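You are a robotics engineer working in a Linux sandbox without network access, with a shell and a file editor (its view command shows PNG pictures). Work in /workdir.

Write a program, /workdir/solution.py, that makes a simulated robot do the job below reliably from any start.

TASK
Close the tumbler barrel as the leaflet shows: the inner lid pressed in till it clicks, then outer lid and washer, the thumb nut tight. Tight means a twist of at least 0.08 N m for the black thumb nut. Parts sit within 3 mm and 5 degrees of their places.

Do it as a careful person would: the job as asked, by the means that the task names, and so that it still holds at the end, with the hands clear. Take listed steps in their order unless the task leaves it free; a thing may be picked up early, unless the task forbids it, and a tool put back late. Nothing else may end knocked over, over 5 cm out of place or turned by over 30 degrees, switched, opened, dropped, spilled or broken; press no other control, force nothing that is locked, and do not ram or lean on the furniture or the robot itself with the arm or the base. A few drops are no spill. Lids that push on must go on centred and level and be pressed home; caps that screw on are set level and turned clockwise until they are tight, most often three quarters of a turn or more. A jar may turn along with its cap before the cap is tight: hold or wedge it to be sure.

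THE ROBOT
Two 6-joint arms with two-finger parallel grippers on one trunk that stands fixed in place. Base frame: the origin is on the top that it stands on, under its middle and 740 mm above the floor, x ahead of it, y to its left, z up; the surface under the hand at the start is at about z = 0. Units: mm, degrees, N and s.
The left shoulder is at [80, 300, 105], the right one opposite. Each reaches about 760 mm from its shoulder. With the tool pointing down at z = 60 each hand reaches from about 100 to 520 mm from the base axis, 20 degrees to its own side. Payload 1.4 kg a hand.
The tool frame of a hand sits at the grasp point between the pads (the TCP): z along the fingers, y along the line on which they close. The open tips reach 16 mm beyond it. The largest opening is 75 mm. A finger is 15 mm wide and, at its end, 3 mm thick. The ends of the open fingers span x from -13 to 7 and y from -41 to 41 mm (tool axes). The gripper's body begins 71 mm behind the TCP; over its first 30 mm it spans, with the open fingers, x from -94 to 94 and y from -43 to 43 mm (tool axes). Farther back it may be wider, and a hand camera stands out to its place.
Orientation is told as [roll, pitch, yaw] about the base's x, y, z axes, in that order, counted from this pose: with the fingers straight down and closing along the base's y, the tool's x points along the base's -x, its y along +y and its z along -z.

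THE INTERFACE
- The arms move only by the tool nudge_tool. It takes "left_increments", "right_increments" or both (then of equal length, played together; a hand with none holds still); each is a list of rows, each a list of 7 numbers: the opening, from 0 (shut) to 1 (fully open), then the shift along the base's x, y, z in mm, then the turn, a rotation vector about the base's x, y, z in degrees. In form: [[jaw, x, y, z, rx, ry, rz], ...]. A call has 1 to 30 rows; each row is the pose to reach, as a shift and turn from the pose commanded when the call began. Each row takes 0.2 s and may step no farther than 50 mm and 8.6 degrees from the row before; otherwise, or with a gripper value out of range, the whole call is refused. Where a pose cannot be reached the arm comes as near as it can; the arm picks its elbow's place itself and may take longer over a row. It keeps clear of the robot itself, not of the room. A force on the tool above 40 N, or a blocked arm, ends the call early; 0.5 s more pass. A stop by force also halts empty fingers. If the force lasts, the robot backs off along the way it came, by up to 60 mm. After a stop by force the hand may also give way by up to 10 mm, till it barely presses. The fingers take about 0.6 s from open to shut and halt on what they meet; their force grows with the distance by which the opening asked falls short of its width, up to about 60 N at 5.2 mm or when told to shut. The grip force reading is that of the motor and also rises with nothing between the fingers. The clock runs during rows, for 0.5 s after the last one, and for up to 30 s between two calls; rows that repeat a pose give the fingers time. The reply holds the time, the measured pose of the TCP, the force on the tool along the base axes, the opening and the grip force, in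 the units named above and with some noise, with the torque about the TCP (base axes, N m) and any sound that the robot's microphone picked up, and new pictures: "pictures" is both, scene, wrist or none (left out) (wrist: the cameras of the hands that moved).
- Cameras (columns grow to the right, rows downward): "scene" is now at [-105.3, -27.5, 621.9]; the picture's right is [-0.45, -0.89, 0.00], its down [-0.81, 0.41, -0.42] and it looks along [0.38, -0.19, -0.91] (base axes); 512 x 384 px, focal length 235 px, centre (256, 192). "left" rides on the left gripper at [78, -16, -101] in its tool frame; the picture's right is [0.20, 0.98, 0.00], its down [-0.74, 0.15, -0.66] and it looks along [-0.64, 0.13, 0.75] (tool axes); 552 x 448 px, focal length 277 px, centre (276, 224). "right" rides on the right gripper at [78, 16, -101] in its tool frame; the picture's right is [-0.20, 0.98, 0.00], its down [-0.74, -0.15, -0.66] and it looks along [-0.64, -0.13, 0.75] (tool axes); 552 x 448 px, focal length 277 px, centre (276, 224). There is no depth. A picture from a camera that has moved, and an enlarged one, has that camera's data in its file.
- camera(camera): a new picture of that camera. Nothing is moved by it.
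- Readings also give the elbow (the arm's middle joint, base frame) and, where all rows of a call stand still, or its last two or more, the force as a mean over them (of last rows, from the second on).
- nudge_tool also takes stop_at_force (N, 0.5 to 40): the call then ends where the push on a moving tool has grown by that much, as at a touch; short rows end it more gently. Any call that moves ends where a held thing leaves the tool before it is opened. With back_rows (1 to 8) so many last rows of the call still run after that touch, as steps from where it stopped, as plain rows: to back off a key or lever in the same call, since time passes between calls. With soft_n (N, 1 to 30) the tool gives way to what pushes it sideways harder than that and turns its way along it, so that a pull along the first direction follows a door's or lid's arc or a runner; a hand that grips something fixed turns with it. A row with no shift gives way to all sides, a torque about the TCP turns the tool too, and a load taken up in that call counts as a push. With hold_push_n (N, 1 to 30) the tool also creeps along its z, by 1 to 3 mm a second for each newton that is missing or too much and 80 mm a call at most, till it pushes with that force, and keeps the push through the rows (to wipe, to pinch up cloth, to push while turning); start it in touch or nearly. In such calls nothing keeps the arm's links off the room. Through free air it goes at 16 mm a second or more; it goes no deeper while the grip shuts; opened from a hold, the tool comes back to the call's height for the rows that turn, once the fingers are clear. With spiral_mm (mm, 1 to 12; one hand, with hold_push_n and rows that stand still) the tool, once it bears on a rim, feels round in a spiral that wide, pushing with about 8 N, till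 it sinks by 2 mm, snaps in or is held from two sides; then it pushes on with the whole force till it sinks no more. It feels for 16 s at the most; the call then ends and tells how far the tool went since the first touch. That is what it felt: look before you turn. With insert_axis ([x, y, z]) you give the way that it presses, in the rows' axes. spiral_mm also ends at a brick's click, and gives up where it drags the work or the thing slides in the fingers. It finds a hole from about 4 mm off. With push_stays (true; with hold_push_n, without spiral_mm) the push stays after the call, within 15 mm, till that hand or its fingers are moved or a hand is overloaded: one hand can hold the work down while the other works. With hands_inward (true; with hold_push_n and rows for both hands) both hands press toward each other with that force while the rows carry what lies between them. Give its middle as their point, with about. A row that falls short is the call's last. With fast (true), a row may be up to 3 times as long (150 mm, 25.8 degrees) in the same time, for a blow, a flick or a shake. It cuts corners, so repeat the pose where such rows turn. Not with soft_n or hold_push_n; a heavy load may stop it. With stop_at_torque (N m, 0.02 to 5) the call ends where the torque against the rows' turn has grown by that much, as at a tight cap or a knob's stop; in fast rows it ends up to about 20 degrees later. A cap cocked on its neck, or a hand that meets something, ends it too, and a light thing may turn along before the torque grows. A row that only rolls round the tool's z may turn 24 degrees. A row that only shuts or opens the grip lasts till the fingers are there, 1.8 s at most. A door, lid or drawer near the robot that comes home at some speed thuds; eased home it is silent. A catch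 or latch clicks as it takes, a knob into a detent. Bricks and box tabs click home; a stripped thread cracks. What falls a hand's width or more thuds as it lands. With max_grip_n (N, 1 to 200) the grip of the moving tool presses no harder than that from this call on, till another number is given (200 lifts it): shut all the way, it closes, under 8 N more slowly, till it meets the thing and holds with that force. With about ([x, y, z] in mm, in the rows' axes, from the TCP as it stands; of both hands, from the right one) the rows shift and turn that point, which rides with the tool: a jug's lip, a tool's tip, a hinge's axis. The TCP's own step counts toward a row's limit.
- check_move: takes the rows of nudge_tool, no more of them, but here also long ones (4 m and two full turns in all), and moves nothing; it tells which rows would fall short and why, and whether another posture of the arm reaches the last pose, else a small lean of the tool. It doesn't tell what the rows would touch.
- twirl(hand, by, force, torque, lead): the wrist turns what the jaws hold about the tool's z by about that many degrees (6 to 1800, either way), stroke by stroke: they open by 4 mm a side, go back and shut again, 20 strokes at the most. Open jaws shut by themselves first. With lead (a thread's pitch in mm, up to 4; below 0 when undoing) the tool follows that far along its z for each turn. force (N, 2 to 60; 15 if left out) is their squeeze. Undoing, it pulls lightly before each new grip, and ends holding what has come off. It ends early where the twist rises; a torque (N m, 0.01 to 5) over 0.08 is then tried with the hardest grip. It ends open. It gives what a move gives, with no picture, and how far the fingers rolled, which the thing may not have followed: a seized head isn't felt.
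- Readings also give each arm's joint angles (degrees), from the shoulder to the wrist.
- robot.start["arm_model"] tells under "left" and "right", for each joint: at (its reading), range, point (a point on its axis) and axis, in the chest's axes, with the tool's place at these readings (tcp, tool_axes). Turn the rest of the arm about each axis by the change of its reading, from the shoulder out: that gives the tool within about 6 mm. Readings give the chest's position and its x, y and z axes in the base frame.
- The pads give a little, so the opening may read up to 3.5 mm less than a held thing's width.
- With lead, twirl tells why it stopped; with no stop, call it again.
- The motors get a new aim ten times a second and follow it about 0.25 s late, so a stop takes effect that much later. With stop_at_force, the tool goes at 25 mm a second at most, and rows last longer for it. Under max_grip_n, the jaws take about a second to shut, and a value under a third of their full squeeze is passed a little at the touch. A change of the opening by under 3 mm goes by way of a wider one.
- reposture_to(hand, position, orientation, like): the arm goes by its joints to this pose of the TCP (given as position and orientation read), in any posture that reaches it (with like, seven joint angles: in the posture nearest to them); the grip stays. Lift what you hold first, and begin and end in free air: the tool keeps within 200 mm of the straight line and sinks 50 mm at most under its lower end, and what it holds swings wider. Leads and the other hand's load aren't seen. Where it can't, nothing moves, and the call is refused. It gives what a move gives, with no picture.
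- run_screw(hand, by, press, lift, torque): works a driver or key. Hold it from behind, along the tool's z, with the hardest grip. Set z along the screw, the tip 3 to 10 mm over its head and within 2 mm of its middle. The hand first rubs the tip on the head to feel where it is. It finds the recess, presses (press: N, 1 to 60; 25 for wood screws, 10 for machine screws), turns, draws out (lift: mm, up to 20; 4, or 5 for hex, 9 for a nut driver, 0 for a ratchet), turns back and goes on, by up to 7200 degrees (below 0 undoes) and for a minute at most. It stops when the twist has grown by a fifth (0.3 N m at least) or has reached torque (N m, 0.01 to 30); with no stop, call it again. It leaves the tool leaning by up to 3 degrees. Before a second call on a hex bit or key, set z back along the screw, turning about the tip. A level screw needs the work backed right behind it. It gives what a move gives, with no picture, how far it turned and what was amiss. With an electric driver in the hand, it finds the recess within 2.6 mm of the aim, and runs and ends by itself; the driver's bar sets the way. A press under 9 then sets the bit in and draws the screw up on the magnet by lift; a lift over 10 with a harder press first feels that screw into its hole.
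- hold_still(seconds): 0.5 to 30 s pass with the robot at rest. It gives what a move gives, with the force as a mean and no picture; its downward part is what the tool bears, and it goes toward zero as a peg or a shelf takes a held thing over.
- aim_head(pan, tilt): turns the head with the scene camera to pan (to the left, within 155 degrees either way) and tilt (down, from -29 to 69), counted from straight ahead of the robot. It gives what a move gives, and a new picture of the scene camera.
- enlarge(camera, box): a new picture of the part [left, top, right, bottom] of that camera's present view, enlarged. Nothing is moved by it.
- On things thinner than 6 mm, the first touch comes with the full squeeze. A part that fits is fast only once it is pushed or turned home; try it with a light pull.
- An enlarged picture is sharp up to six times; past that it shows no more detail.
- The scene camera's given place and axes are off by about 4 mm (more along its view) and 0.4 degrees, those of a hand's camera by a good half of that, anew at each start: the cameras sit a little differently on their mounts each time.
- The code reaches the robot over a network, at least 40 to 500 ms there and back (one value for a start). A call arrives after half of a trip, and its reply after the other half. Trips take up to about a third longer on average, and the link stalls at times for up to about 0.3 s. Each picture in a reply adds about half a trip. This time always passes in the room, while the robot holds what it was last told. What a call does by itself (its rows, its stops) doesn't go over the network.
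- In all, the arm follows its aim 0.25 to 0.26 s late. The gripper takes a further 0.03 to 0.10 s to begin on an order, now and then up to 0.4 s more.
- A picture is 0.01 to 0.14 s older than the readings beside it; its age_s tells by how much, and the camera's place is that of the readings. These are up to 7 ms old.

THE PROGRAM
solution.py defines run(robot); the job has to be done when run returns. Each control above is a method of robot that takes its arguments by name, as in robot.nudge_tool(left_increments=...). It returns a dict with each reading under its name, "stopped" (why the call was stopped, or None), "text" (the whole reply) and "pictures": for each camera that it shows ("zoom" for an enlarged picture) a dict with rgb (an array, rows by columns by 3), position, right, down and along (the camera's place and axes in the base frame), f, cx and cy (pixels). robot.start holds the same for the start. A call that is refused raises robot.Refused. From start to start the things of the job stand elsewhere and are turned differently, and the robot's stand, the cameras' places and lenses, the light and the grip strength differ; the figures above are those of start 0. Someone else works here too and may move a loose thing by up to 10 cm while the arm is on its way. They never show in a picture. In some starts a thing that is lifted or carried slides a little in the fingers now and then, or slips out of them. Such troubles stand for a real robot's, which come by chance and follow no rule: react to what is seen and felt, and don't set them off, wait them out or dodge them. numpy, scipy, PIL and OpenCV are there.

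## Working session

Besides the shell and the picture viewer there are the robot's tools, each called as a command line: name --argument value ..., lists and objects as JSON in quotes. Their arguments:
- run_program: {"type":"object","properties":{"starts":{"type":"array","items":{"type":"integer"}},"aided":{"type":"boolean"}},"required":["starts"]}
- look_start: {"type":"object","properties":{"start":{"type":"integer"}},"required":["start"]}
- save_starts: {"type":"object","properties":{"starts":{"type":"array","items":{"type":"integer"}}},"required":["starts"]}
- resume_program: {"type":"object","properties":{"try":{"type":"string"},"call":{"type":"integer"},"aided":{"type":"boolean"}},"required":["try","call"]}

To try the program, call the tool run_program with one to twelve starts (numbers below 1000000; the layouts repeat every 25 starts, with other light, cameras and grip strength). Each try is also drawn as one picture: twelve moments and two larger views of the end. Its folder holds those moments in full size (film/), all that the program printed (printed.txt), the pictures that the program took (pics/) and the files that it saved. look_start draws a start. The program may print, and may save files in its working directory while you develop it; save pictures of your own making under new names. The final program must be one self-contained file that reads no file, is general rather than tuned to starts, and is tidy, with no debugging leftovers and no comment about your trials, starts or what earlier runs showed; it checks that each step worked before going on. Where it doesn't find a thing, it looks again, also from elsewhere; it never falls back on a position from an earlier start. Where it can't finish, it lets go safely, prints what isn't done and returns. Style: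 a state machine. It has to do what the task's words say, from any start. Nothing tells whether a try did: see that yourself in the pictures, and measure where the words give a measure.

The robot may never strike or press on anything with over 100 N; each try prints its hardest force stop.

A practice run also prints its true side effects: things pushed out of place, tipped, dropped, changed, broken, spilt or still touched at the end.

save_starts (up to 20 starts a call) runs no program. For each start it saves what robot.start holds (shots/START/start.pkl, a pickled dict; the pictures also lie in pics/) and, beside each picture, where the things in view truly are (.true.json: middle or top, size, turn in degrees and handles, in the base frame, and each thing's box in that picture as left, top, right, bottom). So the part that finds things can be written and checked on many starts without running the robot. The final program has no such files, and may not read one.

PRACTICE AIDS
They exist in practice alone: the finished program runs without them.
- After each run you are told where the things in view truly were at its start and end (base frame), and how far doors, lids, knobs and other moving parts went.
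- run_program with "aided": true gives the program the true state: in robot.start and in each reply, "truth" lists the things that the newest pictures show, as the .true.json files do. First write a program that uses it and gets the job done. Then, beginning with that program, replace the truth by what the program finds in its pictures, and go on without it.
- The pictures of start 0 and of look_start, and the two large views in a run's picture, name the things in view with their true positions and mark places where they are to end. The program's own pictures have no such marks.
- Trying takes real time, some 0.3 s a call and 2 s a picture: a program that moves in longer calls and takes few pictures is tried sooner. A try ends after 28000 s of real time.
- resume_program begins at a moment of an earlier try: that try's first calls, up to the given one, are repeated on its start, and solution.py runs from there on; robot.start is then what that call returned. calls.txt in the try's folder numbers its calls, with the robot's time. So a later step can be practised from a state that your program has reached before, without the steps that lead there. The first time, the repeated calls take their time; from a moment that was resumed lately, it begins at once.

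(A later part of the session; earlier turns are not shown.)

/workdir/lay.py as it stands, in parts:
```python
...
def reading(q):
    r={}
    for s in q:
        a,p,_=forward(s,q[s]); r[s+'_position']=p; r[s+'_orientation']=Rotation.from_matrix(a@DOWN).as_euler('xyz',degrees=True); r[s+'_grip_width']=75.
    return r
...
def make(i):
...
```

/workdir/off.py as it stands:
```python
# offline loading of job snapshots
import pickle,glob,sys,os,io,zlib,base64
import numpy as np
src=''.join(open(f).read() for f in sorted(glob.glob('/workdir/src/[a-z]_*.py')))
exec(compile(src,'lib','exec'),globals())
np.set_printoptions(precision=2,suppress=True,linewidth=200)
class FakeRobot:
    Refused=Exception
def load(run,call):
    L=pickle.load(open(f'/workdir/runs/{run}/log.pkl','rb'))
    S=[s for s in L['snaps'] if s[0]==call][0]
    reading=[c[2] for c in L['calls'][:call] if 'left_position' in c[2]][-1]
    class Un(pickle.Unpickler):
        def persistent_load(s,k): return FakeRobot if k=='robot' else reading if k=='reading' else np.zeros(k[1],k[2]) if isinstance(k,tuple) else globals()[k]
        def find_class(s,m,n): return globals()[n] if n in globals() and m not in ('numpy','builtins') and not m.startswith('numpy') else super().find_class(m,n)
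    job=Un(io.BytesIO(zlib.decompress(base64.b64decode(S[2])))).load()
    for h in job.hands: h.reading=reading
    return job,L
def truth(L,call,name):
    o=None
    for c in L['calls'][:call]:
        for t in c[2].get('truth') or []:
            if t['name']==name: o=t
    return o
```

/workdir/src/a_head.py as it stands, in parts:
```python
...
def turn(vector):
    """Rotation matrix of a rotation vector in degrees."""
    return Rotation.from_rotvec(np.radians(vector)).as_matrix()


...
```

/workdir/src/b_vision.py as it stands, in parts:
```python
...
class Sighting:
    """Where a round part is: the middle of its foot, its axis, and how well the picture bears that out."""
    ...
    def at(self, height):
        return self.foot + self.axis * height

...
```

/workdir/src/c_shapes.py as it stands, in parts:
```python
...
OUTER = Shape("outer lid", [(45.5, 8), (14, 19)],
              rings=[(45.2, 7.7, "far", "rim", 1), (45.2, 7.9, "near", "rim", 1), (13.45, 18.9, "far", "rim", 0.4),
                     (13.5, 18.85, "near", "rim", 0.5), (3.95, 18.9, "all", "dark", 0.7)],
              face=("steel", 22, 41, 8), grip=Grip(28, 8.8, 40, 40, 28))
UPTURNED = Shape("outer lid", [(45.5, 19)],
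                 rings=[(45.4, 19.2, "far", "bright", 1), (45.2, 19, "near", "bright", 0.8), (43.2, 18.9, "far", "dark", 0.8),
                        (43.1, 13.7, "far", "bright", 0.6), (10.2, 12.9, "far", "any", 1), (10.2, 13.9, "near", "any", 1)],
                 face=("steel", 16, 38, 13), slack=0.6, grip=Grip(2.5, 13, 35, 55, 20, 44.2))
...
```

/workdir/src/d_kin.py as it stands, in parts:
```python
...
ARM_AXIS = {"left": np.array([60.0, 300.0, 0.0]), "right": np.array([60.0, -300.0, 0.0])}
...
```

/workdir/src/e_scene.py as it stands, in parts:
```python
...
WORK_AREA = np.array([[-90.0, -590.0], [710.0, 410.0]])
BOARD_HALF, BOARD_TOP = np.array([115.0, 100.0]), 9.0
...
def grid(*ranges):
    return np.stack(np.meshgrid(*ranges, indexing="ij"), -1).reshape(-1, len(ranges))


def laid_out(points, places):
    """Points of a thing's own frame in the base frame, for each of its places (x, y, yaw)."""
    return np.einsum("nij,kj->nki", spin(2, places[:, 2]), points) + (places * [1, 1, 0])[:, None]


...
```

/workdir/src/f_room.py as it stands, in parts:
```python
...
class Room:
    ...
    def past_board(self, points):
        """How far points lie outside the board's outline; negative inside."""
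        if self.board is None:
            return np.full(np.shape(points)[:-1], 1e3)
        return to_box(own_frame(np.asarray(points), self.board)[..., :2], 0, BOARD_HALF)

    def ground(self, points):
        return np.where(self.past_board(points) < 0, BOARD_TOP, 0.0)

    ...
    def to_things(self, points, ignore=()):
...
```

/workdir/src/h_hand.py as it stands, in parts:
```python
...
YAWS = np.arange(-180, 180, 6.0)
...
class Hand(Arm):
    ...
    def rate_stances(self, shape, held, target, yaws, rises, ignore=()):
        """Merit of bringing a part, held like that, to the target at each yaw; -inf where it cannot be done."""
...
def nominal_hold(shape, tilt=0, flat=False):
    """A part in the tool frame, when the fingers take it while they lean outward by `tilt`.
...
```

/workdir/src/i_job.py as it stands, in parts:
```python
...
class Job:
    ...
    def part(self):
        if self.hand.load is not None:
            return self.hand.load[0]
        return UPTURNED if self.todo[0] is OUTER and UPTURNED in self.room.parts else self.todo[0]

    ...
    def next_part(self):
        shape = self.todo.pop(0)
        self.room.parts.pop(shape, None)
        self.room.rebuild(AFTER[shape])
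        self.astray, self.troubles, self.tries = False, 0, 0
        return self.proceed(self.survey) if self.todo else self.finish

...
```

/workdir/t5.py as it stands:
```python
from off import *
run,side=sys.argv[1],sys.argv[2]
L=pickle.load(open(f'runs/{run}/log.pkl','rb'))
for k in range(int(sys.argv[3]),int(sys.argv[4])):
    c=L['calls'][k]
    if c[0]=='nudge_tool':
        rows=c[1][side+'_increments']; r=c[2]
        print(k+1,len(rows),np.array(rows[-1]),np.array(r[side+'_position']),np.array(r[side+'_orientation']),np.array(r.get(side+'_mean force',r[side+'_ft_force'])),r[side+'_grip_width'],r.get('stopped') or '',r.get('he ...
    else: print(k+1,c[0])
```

```bash
cd /workdir && for s in 43 70 79; do echo; awk '/== carry INNER/{f=1} /== let_go INNER/{f=0} f' runs/018_start$s/log.txt | cut -c1-150 | tail -22; done
```

```text
[29] == carry INNER right t=67
[31]  look 6 INNER foot [-0.31 -0.22 23.05] off [-0.01  0.01  0.01] tilt 0.0 sup 0.79 seen 0.79 at [187.39 -75.95 137.47]
[32]  look 7 BARREL foot [ 24.47 -13.36 156.32] off [-0.94  2.25 -1.69] tilt 0.4 sup 0.95 seen 0.64 at [197.06 -84.92   1.92]
[34]  look 8 INNER foot [-0.34 -0.23 23.08] off [-0.02 -0.    0.03] tilt 0.1 sup 0.81 seen 0.79 at [198.65 -85.45 101.89]
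[34] == insert INNER right t=76
[35]  look 9 BARREL foot [  1.21   1.38 123.29] off [0.86 0.37 0.01] tilt 0.1 sup 0.78 seen 0.53 at [197.03 -85.09   1.67]
[48] lowered, left 5.9 tcp [197.93 -85.65 102.58] roll -1 F [1.9 4.2 5.2] M [-0.2  -0.04 -0.04] w 16.7
[49] sunk, left 9.4 tcp [197.53 -85.65 102.06] roll -2 F [0.1 0.9 6.4] M [-0.2  -0.14  0.05] w 16.7
[50]  look 10 INNER foot [-0.35 -0.22 23.1 ] off [-0.01  0.    0.02] tilt 0.0 sup 0.65 seen 0.79 at [197.88 -85.38  78.97]
[64] lowered, left 7.2 tcp [196.06 -87.75 103.88] roll -2 F [0.9 2.6 5.1] M [-0.11  0.12 -0.03] w 16.7
[65] sunk, left 11.0 tcp [195.86 -88.25 103.67] roll -1 F [0.7 0.5 7.5] M [-0.17  0.11  0.04] w 16.7
[66]  look 11 INNER foot [-0.29 -0.21 23.08] off [ 0.06  0.01 -0.02] tilt 0.2 sup 0.67 seen 0.79 at [196.17 -88.01  80.59]
[81] lowered, left 7.2 tcp [198.89 -83.47 103.82] roll -1 F [1.  1.9 3.7] M [ 0.01 -0.01  0.  ] w 16.7
[82] sunk, left 10.7 tcp [198.6  -83.56 103.4 ] roll -1 F [-0.2  0.   6.6] M [ 0.15 -0.16 -0.04] w 16.7
[83]  look 12 INNER foot [-0.46 -0.2  23.07] off [-0.17  0.02 -0.02] tilt 0.8 sup 0.70 seen 0.79 at [199.16 -82.95  80.34]
[93] lowered, left 6.2 tcp [195.63 -84.62 102.83] roll -2 F [1.5 1.8 4.6] M [-0.05  0.19 -0.04] w 16.7
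[97] sunk, left 0.3 tcp [195.35 -84.23  92.91] roll -2 F [1.9 2.3 9.4] M [ 0.11  0.01 -0.02] w 16.7
[98]  look 13 INNER foot [-0.48 -0.18 23.02] off [-0.01  0.02 -0.05] tilt 0.2 sup 0.65 seen 0.79 at [195.55 -84.17  69.89]
[98] == press INNER right t=145
[100] HEARD snap

[33] == carry INNER left t=64
[35]  look 6 INNER foot [-0.22  0.03 22.84] off [-0.05  0.02  0.06] tilt 0.1 sup 0.80 seen 0.79 at [210.44 290.25 124.28]
[36]  look 7 BARREL foot [  3.18 -64.44 139.85] off [1.57 1.15 1.29] tilt 1.3 sup 0.91 seen 0.76 at [190.44 248.63  -1.13]
[38]  look 8 INNER foot [-0.21  0.02 22.85] off [ 0.01 -0.01  0.01] tilt 0.1 sup 0.78 seen 0.79 at [189.92 250.5  100.45]
[38] == insert INNER left t=70
[39]  look 9 BARREL foot [ -3.2   -4.97 123.48] off [ 0.65 -1.76  0.02] tilt 0.1 sup 0.47 seen 0.53 at [190.89 246.19  -0.25]
[52] lowered, left 5.0 tcp [190.56 246.72 100.39] roll 8 F [ 0.6 -0.7  6.1] M [ 0.13  0.24 -0.04] w 16.7
[54] sunk, left 8.2 tcp [190.37 246.34  99.61] roll 8 F [ 1.2 -1.3  5.5] M [ 0.2   0.26 -0.04] w 16.7
[55]  look 10 INNER foot [-0.01  0.01 22.86] off [ 0.2  -0.01  0.01] tilt 1.0 sup 0.62 seen 0.80 at [190.39 246.36  76.75]
[70] lowered, left 6.7 tcp [186.95 248.4  102.07] roll 8 F [ 1.  -1.7  6.8] M [ 0.1   0.2  -0.02] w 16.7
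[72] sunk, left 10.0 tcp [186.66 247.52 101.38] roll 8 F [1.  0.7 7.8] M [ 0.12  0.21 -0.02] w 16.7
[73]  look 11 INNER foot [ 0.09  0.   22.82] off [ 0.1  -0.01 -0.04] tilt 0.4 sup 0.63 seen 0.80 at [186.77 247.51  78.56]
[83] lowered, left 4.3 tcp [192.05 246.17  99.74] roll 8 F [ 1.2 -0.7  3.9] M [ 0.07 -0.2   0.03] w 16.7
[87] sunk, left -0.6 tcp [190.41 246.36  90.84] roll 8 F [ 1.5 -0.8  7.2] M [0.08 0.11 0.  ] w 16.7
[88]  look 12 INNER foot [ 0.09  0.   22.76] off [ 0.01 -0.   -0.06] tilt 0.1 sup 0.62 seen 0.80 at [190.61 246.27  68.08]
[88] == press INNER left t=117
[90] HEARD snap

[44] == carry INNER left t=82
[46]  look 10 INNER foot [-0.32 -0.1  22.85] off [ 0.03 -0.01 -0.07] tilt 0.0 sup 0.79 seen 0.79 at [202.76 244.36 135.21]
[47]  look 11 BARREL foot [ 10.73 -54.87 153.64] off [2.54 1.17 0.72] tilt 1.0 sup 0.95 seen 0.76 at [174.64 213.98  -0.86]
[49]  look 12 INNER foot [-0.34 -0.09 22.91] off [-0.02  0.01  0.06] tilt 0.0 sup 0.82 seen 0.79 at [176.01 214.21 102.2 ]
[49] == insert INNER left t=90
[50]  look 13 BARREL foot [ -0.01  -4.3  125.13] off [ 1.04 -1.05  0.01] tilt 0.2 sup 0.60 seen 0.53 at [174.03 212.26  -0.07]
[64] lowered, left 5.6 tcp [173.13 212.2  101.34] roll 0 F [1.9 0.4 4. ] M [ 0.06  0.18 -0.05] w 16.6
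[65] sunk, left 9.1 tcp [172.82 212.26 100.78] roll 1 F [1.3 0.9 4.6] M [ 0.01  0.29 -0.06] w 16.6
[66]  look 14 INNER foot [-0.33 -0.05 22.9 ] off [ 0.    0.04 -0.01] tilt 0.1 sup 0.66 seen 0.79 at [173.04 212.35  77.87]
[81] lowered, left 6.1 tcp [172.36 213.24 101.81] roll 0 F [ 1.  -2.6  6.1] M [0.18 0.13 0.05] w 16.6
[82] sunk, left 9.6 tcp [171.74 212.5  101.33] roll 0 F [ 2.4 -0.6  7.9] M [ 0.03  0.14 -0.01] w 16.6
[83]  look 15 INNER foot [-0.2  -0.05 22.87] off [ 0.13  0.01 -0.03] tilt 0.6 sup 0.70 seen 0.79 at [171.86 212.43  78.45]
[92] lowered, left 5.1 tcp [176.17 210.97 100.77] roll -0 F [ 0.5 -1.5  5.1] M [-0.2  -0.09  0.03] w 16.6
[94] sunk, left 8.0 tcp [175.02 211.25  99.69] roll 0 F [1.3 1.2 6.1] M [-0.26 -0.07  0.05] w 16.6
[95]  look 16 INNER foot [-0.22 -0.03 22.89] off [-0.02  0.02  0.02] tilt 0.1 sup 0.66 seen 0.79 at [175.4  211.05  76.8 ]
[110] lowered, left 4.5 tcp [174.69 212.76 100.21] roll 0 F [1.3 0.9 3.4] M [0.26 0.04 0.02] w 16.6
[113] sunk, left -1.1 tcp [174.25 212.51  90.61] roll 0 F [-0.4 -1.1  6.5] M [ 0.04  0.01 -0.01] w 16.6
[114]  look 17 INNER foot [-0.13  0.   22.82] off [ 0.09  0.03 -0.07] tilt 0.4 sup 0.65 seen 0.79 at [174.57 212.38  67.79]
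[114] == press INNER left t=153
[117] HEARD snap
```

```bash
cd /workdir && awk '/== carry WASHER/{f=1} /== choose NUT/{f=0} f' runs/018_start79/log.txt | cut -c1-150; echo; awk '/== carry WASHER/{f=1} /== choose NUT/{f=0} f' runs/018_start63/log.txt | cut -c1-150; echo;  awk '/== carry OUTER/{f=1} /== let_go OUTER/{f=0} f' runs/018_start73/log.txt | cut -c1-150
```

```text
[236] == carry WASHER left t=298
[238]  look 40 WASHER foot [-1.13  0.04  8.62] off [ 0.26 -0.11 -0.42] tilt 0.6 sup 0.93 seen 0.73 at [178.72 177.78 128.58]
[239]  look 41 WITH_OUTER foot [ 16.33  30.61 138.9 ] off [0.44 1.51 1.11] tilt 0.4 sup 0.67 seen 0.94 at [173.99 213.    -1.61]
[241]  look 42 WASHER foot [-1.1   0.05  8.58] off [ 0.03  0.   -0.04] tilt 0.1 sup 0.93 seen 0.73 at [181.79 203.88 127.5 ]
[241] == insert WASHER left t=303
[242]  look 43 WITH_OUTER foot [ 10.47   3.21 137.66] off [0.01 1.04 1.  ] tilt 0.3 sup 0.67 seen 0.90 at [174.91 212.64  -1.66]
[243]  look 44 STUD_TIP foot [ 9.06  3.7  24.74] off [-0.15  1.26 -0.  ] tilt 0.0 sup 0.53 seen 1.00 at [175.79 212.73 111.26]
[258] lowered, left 6.5 tcp [172.71 213.51 118.34] roll 1 F [ 0.6 -0.9  6.2] M [ 0.   -0.07  0.  ] w 18.8
[259] sunk, left 17.5 tcp [172.45 213.2  118.35] roll 1 F [0.5 1.2 4. ] M [-0.01 -0.03 -0.04] w 18.8
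[269] rubbed [0. 0. 0.] tcp [172.02 212.37 118.24] roll 2 F [1.9 0.8 5.5] M [ 0.   -0.05 -0.05] w 18.8
[270] sunk, left 17.5 tcp [172.61 213.38 118.31] roll 2 F [-0.5 -2.2  6.7] M [ 0.09 -0.07  0.  ] w 18.8
[271]  look 45 WASHER foot [-0.87 -0.02  8.23] off [ 0.23 -0.07 -0.34] tilt 0.2 sup 0.88 seen 0.73 at [173.4  212.86 110.08]
[281] lowered, left 6.9 tcp [172.79 212.98 118.38] roll 1 F [ 2.  -0.7  7.9] M [-0.04 -0.04  0.01] w 18.8
[282] sunk, left 17.9 tcp [172.65 213.2  118.36] roll 1 F [ 1.6 -0.2  8.5] M [ 0.03 -0.06  0.01] w 18.8
[292] rubbed [0. 0. 0.] tcp [171.4  212.79 118.13] roll 2 F [2.3 0.7 7.6] M [ 0.02 -0.05 -0.06] w 18.8
[293] sunk, left 17.6 tcp [172.19 213.71 118.09] roll 1 F [ 0.1 -1.2  7.5] M [ 0.08 -0.2  -0.02] w 18.8
[294]  look 46 WASHER foot [-0.97  0.01  8.35] off [-0.1   0.03  0.11] tilt 0.6 sup 0.87 seen 0.73 at [173.13 213.11 109.76]
[306] lowered, left -0.4 tcp [175.05 211.28 111.18] roll 1 F [0.9 0.  0.7] M [ 0.04  0.01 -0.01] w 18.8
[308] sunk, left 6.7 tcp [174.87 211.17 107.3 ] roll 1 F [ 2.1 -1.3  6.2] M [-0.01  0.06 -0.06] w 18.8
[309]  look 47 WASHER foot [-0.57 -0.05  7.93] off [ 0.39 -0.06 -0.41] tilt 0.7 sup 0.79 seen 0.72 at [175.2  210.85  99.36]
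[309] == let_go WASHER left t=382
[313] == inspect WASHER left t=386
[314]  look 48 WITH_OUTER foot [  1.55  -3.33 143.37] off [ 0.62 -0.48  1.14] tilt 0.5 sup 0.77 seen 0.96 at [173.51 211.79  -1.8 ]
[315]  look 49 WASHER foot [ 1.7  -0.98 50.52] off [-0.02  1.56  1.06] tilt 0.6 sup 0.71 seen 1.00 at [174.98 212.36  91.06]
[315] SITS washer True [ 0.82  0.71 -0.13] tilt 0.6 sup 0.71

[147] == carry WASHER right t=207
[149]  look 32 WASHER foot [-1.25 -0.14 12.38] off [ 0.11  0.01 -0.16] tilt 0.3 sup 0.95 seen 0.73 at [   2.98 -187.27  128.93]
[150]  look 33 WITH_OUTER foot [-31.63 -20.26 139.68] off [ 0.42 -0.33  0.89] tilt 0.6 sup 0.75 seen 0.89 at [   4.97 -157.73   -0.13]
[150] MISFIT +18 marks 13
[152]  look 34 WASHER foot [-1.24 -0.15 12.36] off [ 0.01 -0.   -0.02] tilt 0.1 sup 0.96 seen 0.73 at [   2.01 -156.54  130.19]
[152] == insert WASHER right t=213
[153]  look 35 WITH_OUTER foot [ -1.17  -7.81 142.05] off [-0.04 -1.12 -1.2 ] tilt 0.4 sup 0.79 seen 0.89 at [   7.33 -157.47    0.38]
[154]  look 36 STUD_TIP foot [ 1.13 -5.39 30.3 ] off [ 0.62 -1.01 -0.01] tilt 0.0 sup 0.62 seen 1.00 at [   7.47 -157.51  112.19]
[161] lowered, left -0.3 tcp [   7.46 -158.71  116.04] roll 3 F [0.1 0.8 1.4] M [-0.08 -0.02  0.02] w 18.5
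[164] sunk, left 2.9 tcp [   7.49 -158.55  108.29] roll 2 F [-1.6  2.   6.6] M [-0.02 -0.08  0.05] w 18.5
[165]  look 37 WASHER foot [-6.39 -1.32 18.43] off [-5.14 -1.17  6.07] tilt 2.3 sup 0.70 seen 0.77 at [   6.71 -152.32   89.77]
[165] == let_go WASHER right t=225
[168] == inspect WASHER right t=230
[169]  look 38 WITH_OUTER foot [ -2.27  -1.34 139.64] off [ 0.47 -0.26 -1.22] tilt 0.5 sup 0.81 seen 0.94 at [   6.66 -158.26    0.44]
[170]  look 39 WASHER foot [-5.48 -1.97 55.07] off [-4.17 -2.22  8.31] tilt 1.7 sup 0.71 seen 1.00 at [   6.67 -153.69   84.94]
[170] SITS washer False [ 0.64  4.31 -8.49] tilt 1.7 sup 0.71
[170] TROUBLE the washer does not sit where it belongs
[170] == recover WASHER right t=230
[171] == search_barrel WASHER right t=232
[174]  look 40 WITH_OUTER foot [ 18.95  15.95 144.65] off [0.5  2.63 0.66] tilt 1.0 sup 0.82 seen 1.00 at [   7.45 -160.11   -0.86]
[175]  look 41 WITH_OUTER foot [ 18.96  15.94 144.63] off [0.5  2.62 0.64] tilt 1.0 sup 0.82 seen 1.00 at [   7.45 -160.1    -0.84]
[176]  look 42 WASHER foot [ 9.71 -1.93 54.31] off [ 0.27  0.49 -0.21] tilt 0.7 sup 0.74 seen 1.00 at [   7.75 -159.18   91.69]
[176] SITS washer True [ 0.64 -0.46 -0.44] tilt 0.7 sup 0.74

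[79] == carry OUTER right t=130
[81]  look 19 OUTER foot [ 6.26 -0.05 24.92] off [-0.02  0.06 -0.13] tilt 0.1 sup 0.61 seen 0.88 at [230.58  74.69 110.88]
[82]  look 20 WITH_INNER foot [-14.32  94.73 136.07] off [-0.82  2.01 -0.73] tilt 1.2 sup 0.81 seen 0.85 at [184.04 161.23   0.86]
[84]  look 21 OUTER foot [ 6.26 -0.21 25.02] off [-0.   -0.16  0.1 ] tilt 0.1 sup 0.67 seen 0.89 at [188.25 160.18 124.89]
[84] == insert OUTER right t=138
[85]  look 22 WITH_INNER foot [ 48.03   4.59 142.44] off [ 0.29  1.53 -0.13] tilt 0.1 sup 0.60 seen 0.40 at [183.94 160.4    0.24]
[97] lowered, left 9.5 tcp [183.68 157.12 124.45] roll 16 F [1.4 3.9 3. ] M [-0.1   0.02 -0.01] w 27.1
[99] sunk, left 23.2 tcp [184.16 156.7  123.18] roll 16 F [-2.1 -5.   1.2] M [ 0.01 -0.05 -0.01] w 27.1
[106] rubbed [-0.62  0.67  0.  ] tcp [182.99 157.94 117.32] roll 16 F [ 0.4 -0.1  0.3] M [-0.02  0.04  0.07] w 27.1
[109] sunk, left -0.1 tcp [183.73 157.4   99.93] roll 16 F [1.2 2.5 6.8] M [-0.12  0.17  0.06] w 27.1
[110]  look 23 OUTER foot [ 6.14 -0.11 25.07] off [-0.12  0.1   0.05] tilt 0.5 sup 0.69 seen 0.89 at [183.8  160.15  74.27]
```

```bash
cd /workdir && python3 t5.py 018_start79 left 243 309 | cut -c1-130
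```

```text
244 2 [ 0.   -6.79  7.87 -3.31 -0.24 -0.24  0.01] [170.4 207.4 135.8] [ -2.6  -1.4 -35.7] [ 1.  -1.1  1.5] 18.8  
245 2 [ 0.   -0.32  0.22 -8.71 -0.35 -0.4   0.01] [169.3 208.7 127.8] [ -2.7  -2.2 -35.6] [ 0.9 -1.2  1.4] 18.8  
246 2 [ 0.    0.62 -0.86 -0.57  0.16  0.15 -0.07] [169.3 207.7 127.6] [ -2.7  -2.3 -35.6] [0.9 0.1 0.1] 18.8  
247 2 [ 0.    0.62 -0.06 -0.41  0.2   0.21 -0.07] [169.3 207.7 127.5] [ -2.7  -2.3 -35.6] [0.5 0.  0.9] 18.8  
248 2 [ 0.    0.62 -0.06 -0.33  0.2   0.21 -0.07] [169.9 208.1 125.6] [ -2.6  -1.4 -35.8] [-2.7  0.9 -3.5] 18.8  
249 2 [ 0.    0.14 -0.38  1.19 -0.28 -0.32  0.09] [169.7 207.6 125.7] [ -2.6  -1.5 -35.9] [ 1.1  0.  -0.8] 18.8  
250 2 [ 0.    0.3   0.02  1.11 -0.24 -0.26  0.17] [170.  207.9 126.1] [ -2.7  -1.8 -35.6] [ 0.2  0.  -0.4] 18.8  
251 2 [ 0.    0.06 -0.22  0.79 -0.03 -0.11 -0.07] [170.6 206.5 126.9] [ -2.7  -2.  -35.6] [3.3 0.2 1.5] 18.8  
252 2 [ 0.   -0.42  0.9   0.15  0.06  0.02 -0.07] [170.3 207.5 127.8] [ -2.7  -2.2 -35.5] [ 0.2 -1.7 -1.3] 18.8  
253 2 [ 0.   -0.18  0.1  -0.57  0.16  0.15 -0.15] [170.3 207.6 127.9] [ -2.7  -2.2 -35.5] [ 0.5 -1.  -0.4] 18.8  
254 2 [ 0.   -0.14  0.   -2.52  0.14  0.13 -0.13] [170.7 207.1 126.8] [ -2.8  -2.3 -36. ] [1.1 0.8 1. ] 18.8  
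255 2 [ 0.   -0.41  0.35 -2.52  0.24  0.15  0.22] [169.7 207.1 124.9] [ -2.6  -1.8 -36. ] [0.6 0.4 1. ] 18.8  
256 2 [ 0.    0.3   0.34 -2.49 -0.08 -0.06  0.22] [168.9 208.7 121.9] [ -2.7  -1.6 -35.7] [ 0.4 -1.2  1. ] 18.8  
257 2 [ 0.    0.87 -0.79 -2.48 -0.11 -0.21  0.01] [168.8 208.6 121.7] [ -2.7  -2.  -35.8] [ 0.7 -0.8  3.6] 18.8  
258 2 [ 0.    0.02 -0.01 -2.5   0.    0.   -0.  ] [168.9 208.6 121.6] [ -2.7  -2.  -35.7] [ 0.6 -0.9  6.2] 18.8  
259 2 [ 0.   -1.21  0.87  0.34  0.55  0.7   0.  ] [168.6 208.3 121.6] [ -2.6  -1.9 -35.8] [0.5 1.2 4. ] 18.8  
260 3 [ 0.    2.74 -0.23  0.77 -0.12 -0.16  0.  ] [168.9 208.3 121.5] [ -2.6  -1.5 -35.8] [-1.   0.8  4.6] 18.8  
261 5 [ 0.   -4.56  1.52 -0.03  0.    0.01 -0.  ] [168.7 208.7 121.6] [ -2.6  -2.  -35.7] [ 0.5 -0.8  6.1] 18.8  
262 5 [ 0.    2.92 -4.14  0.06  0.02  0.03 -0.  ] [168.7 207.8 121.4] [ -2.3  -1.5 -35.9] [-0.5  2.   4.4] 18.8  
263 5 [ 0.    0.2   5.43 -0.17 -0.04 -0.06  0.  ] [169.1 208.7 121.7] [ -2.7  -1.6 -35.6] [ 0.7 -2.4  5.2] 18.8  
264 5 [ 0.   -3.71 -4.65  0.32  0.04  0.07 -0.  ] [168.2 207.6 121.5] [ -2.   -1.7 -35.9] [1.4 0.8 4.9] 18.8  
265 6 [ 0.    6.16  1.83 -0.22 -0.03 -0.05  0.  ] [169.3 208.7 121.4] [ -2.7  -1.3 -35.6] [-2.6 -0.4  5.2] 18.8  
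266 6 [ 0.   -6.39  2.11 -0.08  0.    0.01 -0.  ] [168.7 208.3 121.7] [ -2.8  -2.  -35.8] [ 2.4 -1.5  4. ] 18.8  
267 6 [ 0.    4.03 -5.66  0.23  0.03  0.04 -0.  ] [168.3 207.5 121.5] [ -2.1  -1.2 -35.9] [-0.3  2.   5. ] 18.8  
268 6 [ 0.    0.25  7.31 -0.13 -0.05 -0.08  0.  ] [169.6 209.  121.6] [ -3.   -1.6 -35.5] [ 1.3 -2.1  5.5] 18.8  
269 7 [ 0.   -4.89 -6.15  0.08  0.06  0.09 -0.  ] [168.  207.5 121.4] [ -1.7  -1.8 -35.9] [1.9 0.8 5.5] 18.8  
270 3 [ 0.    3.24  2.63 -0.93  0.08  0.1   0.  ] [168.7 208.5 121.5] [ -2.1  -1.8 -35.7] [-0.5 -2.2  6.7] 18.8  
271 enlarge
272 3 [ 0.    0.12 -0.27  4.35 -0.07 -1.    0.  ] [168.6 208.  121.9] [ -1.9  -2.  -35.7] [1.2 0.  0.9] 18.8  
273 2 [ 0.   -0.05  0.04  6.18  0.    0.    0.  ] [168.8 208.5 124.3] [ -1.9  -1.9 -35.6] [ 0.2 -0.2 -0.5] 18.8  
274 2 [ 0.   -0.2  -0.37  3.02 -0.05 -0.06 -0.08] [169.6 207.7 128.4] [ -1.9  -2.2 -35.7] [ 0.8  0.  -1.7] 18.8  
275 2 [ 0.   -0.93  0.99 -1.7  -0.25  0.71 -0.01] [169.3 208.7 128.1] [ -2.5  -1.9 -35.6] [-1.1 -0.3  0.2] 18.8  
276 2 [ 0.   -0.5  -0.01 -1.12  0.05  0.09 -0.07] [169.1 208.8 127.9] [ -2.4  -1.9 -35.6] [-0.2 -0.4  0.1] 18.8  
277 2 [ 0.   -0.34 -0.09 -0.96 -0.02  0.14 -0.07] [168.8 208.6 127. ] [ -2.5  -1.8 -35.6] [ 0.7 -0.7 -0.2] 18.8  
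278 2 [ 0.   -0.07  0.05 -2.5   0.    0.02 -0.06] [168.9 209.  124.9] [ -2.4  -1.8 -35.6] [-0.5 -1.  -0.2] 18.8  
279 2 [ 0.   -0.13 -0.24 -2.49 -0.06  0.06 -0.06] [169.1 208.5 122.7] [ -2.5  -1.8 -35.6] [0.2 0.1 1.1] 18.8  
280 2 [ 0.   -0.26  0.1  -2.5   0.    0.02 -0.06] [168.9 208.1 121.8] [ -2.4  -1.7 -35.8] [1.2 0.4 3. ] 18.8  
281 2 [ 0.    0.02 -0.01 -2.5   0.    0.   -0.  ] [168.9 208.1 121.6] [ -2.4  -1.7 -35.8] [ 2.  -0.7  7.9] 18.8  
282 2 [ 0.   -1.66  1.23 -0.39  0.59  0.79 -0.03] [168.8 208.3 121.6] [ -2.5  -2.  -35.8] [ 1.6 -0.2  8.5] 18.8  
283 3 [ 0.    2.73 -0.23  0.73 -0.11 -0.15  0.  ] [169.2 208.6 121.6] [ -2.5  -2.  -35.7] [-1.1 -0.2  5.7] 18.8  
284 5 [ 0.   -4.56  1.52  0.05  0.    0.01 -0.  ] [168.4 208.3 121.7] [ -2.5  -2.4 -35.9] [1.9 0.7 6.7] 18.8  
285 5 [ 0.    2.92 -4.14  0.06  0.02  0.03 -0.  ] [168.5 207.9 121.6] [ -2.3  -1.8 -35.9] [-0.4  1.2  5.9] 18.8  
286 5 [ 0.    0.2   5.43 -0.08 -0.04 -0.06  0.  ] [169.3 208.9 121.5] [ -2.8  -2.  -35.7] [ 0.9 -1.8  7.3] 18.8  
287 5 [ 0.   -3.71 -4.64 -0.09  0.04  0.07 -0.  ] [168.2 208.2 121.6] [ -2.3  -2.  -36. ] [2.8 0.5 7.9] 18.8  
288 6 [ 0.    6.16  1.82  0.07 -0.03 -0.05  0.  ] [169.2 209.1 121.5] [ -2.5  -1.6 -35.8] [-1.5 -0.9  4.5] 18.8  
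289 6 [ 0.   -6.39  2.11 -0.03  0.    0.01 -0.  ] [168.3 208.5 121.4] [ -2.6  -2.6 -35.9] [0.3 1.9 3.4] 18.8  
290 6 [ 0.    4.02 -5.66 -0.19  0.03  0.04 -0.  ] [168.4 207.8 121.4] [ -2.2  -1.6 -36. ] [-0.2  2.6  6.3] 18.8  
291 6 [ 0.    0.25  7.3   0.06 -0.05 -0.08  0.  ] [169.1 209.3 121.7] [ -3.1  -1.7 -35.6] [ 1.3 -2.7  6.5] 18.8  
292 7 [ 0.   -4.89 -6.15  0.3   0.06  0.09 -0.  ] [167.4 207.9 121.3] [ -1.7  -2.2 -36.1] [2.3 0.7 7.6] 18.8  
293 3 [ 0.    3.25  2.63 -1.12  0.08  0.1   0.  ] [168.3 208.8 121.3] [ -2.1  -2.2 -35.9] [ 0.1 -1.2  7.5] 18.8  
294 enlarge
295 3 [ 0.    1.11 -1.01  4.25 -0.5  -1.37 -0.2 ] [168.  208.3 121.6] [ -2.   -2.2 -36.1] [-0.4  0.3  1.7] 18.8  
296 2 [ 0.   -0.05  0.04  6.5   0.    0.    0.  ] [167.3 208.7 123.9] [ -2.   -1.8 -36.1] [-0.9  1.2 -1.5] 18.8  
297 2 [ 0.    0.52 -0.29  3.36 -0.19 -0.26 -0.  ] [167.9 208.4 127. ] [ -2.2  -2.  -36. ] [ 0.1  0.6 -1.1] 18.8  
298 2 [ 0.    3.94 -2.04 -0.16  0.23  0.84  0.3 ] [170.8 206.4 127.3] [ -2.2  -1.5 -36.1] [-1.1  0.4 -0.8] 18.8  
299 2 [ 0.    0.83 -0.03 -0.37 -0.05  0.34  0.32] [172.1 206.7 127.1] [ -2.5  -1.2 -35.6] [ 0.1  0.3 -0.1] 18.8  
300 2 [ 0.   -0.16 -0.25 -2.5   0.01  0.01 -0.06] [172.6 206.3 126.7] [ -2.5  -1.3 -35.6] [-0.3 -1.  -0.8] 18.8  
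301 2 [ 0.    0.02 -0.01 -2.5   0.    0.    0.  ] [172.7 206.5 124.7] [ -2.5  -1.3 -35.5] [0.2 0.2 1.1] 18.8  
302 2 [ 0.   -0.57 -0.12 -2.51  0.05  0.07 -0.13] [172.1 206.7 122. ] [ -2.5  -1.1 -35.6] [-0.5 -0.8  1.3] 18.8  
303 2 [ 0.   -0.13 -0.27 -2.5  -0.03 -0.05 -0.06] [171.4 206.7 120.7] [ -2.5  -1.  -35.7] [0.1 0.6 2.8] 18.8  
304 2 [ 0.    0.36 -0.27 -2.49 -0.08 -0.11  0.01] [171.2 206.9 117.6] [ -2.5  -1.  -35.7] [-0.1 -0.4  1.4] 18.8  
305 2 [ 0.    0.52 -0.43 -2.49 -0.08 -0.11  0.01] [171.4 206.8 115.6] [ -2.5  -1.  -35.7] [0.3 0.3 1.2] 18.8  
306 2 [ 0.    0.38 -0.36 -0.97 -0.08 -0.11  0.01] [171.2 206.4 114.4] [ -2.5  -1.1 -35.7] [0.9 0.  0.7] 18.8  
307 3 [ 0.   -0.84  1.09 -4.33  0.53  0.7   0.01] [171.1 206.6 110.7] [ -2.6  -0.4 -35.7] [-1.4  0.8  1.1] 18.8  
308 2 [ 0.   -0.04  0.03 -3.67 -0.   -0.    0.  ] [171.  206.3 110.5] [ -2.6  -0.4 -35.8] [ 2.1 -1.3  6.2] 18.8  
309 enlarge
```

```bash
cd /workdir && cat > t7.py <<'E'
from lay import *
width=91
def spots_of(room,shape,leaf):
    corners = [*ARM_AXIS.values(), *(part.foot for part in room.parts.values() if part.foot[2] < 50)]
    corners += list(laid_out(grid(*np.outer(BOARD_HALF, [-1, 1]), [0]), room.board[None])[0])
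    if leaf: corners += list(laid_out(grid([-210,210],[-96,96], [0]), room.leaflet[None])[0])
    table = cv2.convexHull(np.array(corners, np.float32)[:, :2].copy())
    spots = grid(*(np.arange(low, high, 25.0) for low, high in WORK_AREA.T), [0])
    spots[:, 2] = room.ground(spots)
    free = (room.to_things(spots, (shape,)) > shape.radius + 12)
    if leaf<2: free&=(np.abs(room.past_board(spots)) > shape.radius + 8)
    return [spot for spot in spots[free] if cv2.pointPolygonTest(table, (spot[0], spot[1]), True) > shape.radius]
for i in range(25):
    job=make(i); room=job.room; job.next_part(); room.parts.pop(OUTER,None); out=f'{i:2}'
    for leaf,inc in ((1,18),(2,18),(2,30)):
      sp=spots_of(room,UPTURNED,leaf); out+=f' | {len(sp)}'
      for hand in job.hands:
        hand.opening=4; hand.reading[hand.side+'_grip_width']=3
        n=0;best=0
        for s in sp[::len(sp)//50+1]:
            ok=False
            for sg in (1,-1):
                held=nominal_hold(UPTURNED); held=Sighting(held.foot*[1,sg,1],held.axis); hand.load=(UPTURNED,held)
                down=np.array([0,sg,0.]); R=turn(np.cross(down,-held.axis)*inc); back=R@held.axis; down2=R@down
                foot=held.at(19)+down*45.5
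                m=np.min([hand.rate_stances(UPTURNED,Sighting(foot+back*(45-d),-down2),Sighting(s),YAWS,[-5,15]) for d in (0,width*(np.sin(np.radians(inc))+.42)+25)],0)
                best=max(best,m.max()); ok|=m.max()>20
            n+=ok
        out+=f' {hand.side[0]}{n}({best:.0f})'
        hand.load=None
    print(out,flush=True)
E
timeout 550 python3 t7.py
```

```text
 0 | 40 l11(43) r30(41) | 81 l11(43) r30(41) | 81 l11(45) r32(43)
 1 | 15 l12(45) r8(41) | 56 l20(45) r19(41) | 56 l20(45) r22(43)
 2 | 22 l4(28) r15(41) | 59 l4(36) r21(41) | 59 l4(34) r24(43)
 3 | 22 l4(33) r19(41) | 68 l4(33) r28(41) | 68 l3(34) r29(43)
 4 | 20 l13(45) r14(41) | 62 l23(45) r23(42) | 62 l25(45) r26(43)
 5 | 30 l6(33) r22(41) | 63 l5(38) r23(41) | 63 l6(39) r25(42)
 6 | 34 l8(32) r22(41) | 79 l7(38) r29(42) | 79 l7(43) r32(43)
 7 | 23 l2(34) r20(41) | 47 l2(34) r39(41) | 47 l5(30) r40(43)
 8 | 40 l14(40) r26(41) | 85 l12(41) r32(42) | 85 l12(44) r34(43)
 9 | 21 l0(0) r14(41) | 49 l0(0) r32(41) | 49 l1(21) r35(43)
10 | 35 l0(0) r15(41) | 73 l0(0) r22(41) | 73 l1(22) r27(44)
11 | 30 l8(37) r23(41) | 80 l7(40) r29(41) | 80 l8(37) r31(43)
12 | 22 l0(17) r16(41) | 47 l0(17) r36(41) | 47 l5(31) r39(43)
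13 | 30 l11(37) r27(41) | 63 l16(45) r25(41) | 63 l17(45) r31(42)
14 | 26 l6(31) r15(41) | 60 l4(31) r18(41) | 60 l3(36) r21(43)
15 | 27 l4(42) r21(41) | 62 l3(42) r24(41) | 62 l4(40) r27(43)
16 | 17 l13(45) r14(42) | 51 l18(45) r19(41) | 51 l20(45) r22(43)
17 | 25 l20(45) r22(44) | 67 l28(45) r27(44) | 67 l28(45) r30(45)
18 | 24 l2(24) r15(41) | 64 l1(23) r21(41) | 64 l1(37) r24(43)
19 | 25 l5(29) r15(45) | 64 l3(29) r26(45) | 64 l4(29) r29(45)
20 | 22 l17(45) r17(45) | 69 l28(45) r27(45) | 69 l29(45) r31(45)
21 | 31 l1(24) r23(45) | 62 l0(18) r26(45) | 62 l2(27) r28(45)
22 | 44 l0(0) r39(45) | 79 l0(0) r36(45) | 79 l0(0) r40(45)
23 | 18 l15(45) r12(41) | 36 l24(45) r23(41) | 36 l25(45) r29(43)
24 | 36 l9(34) r26(41) | 83 l6(34) r32(42) | 83 l4(33) r34(45)
```

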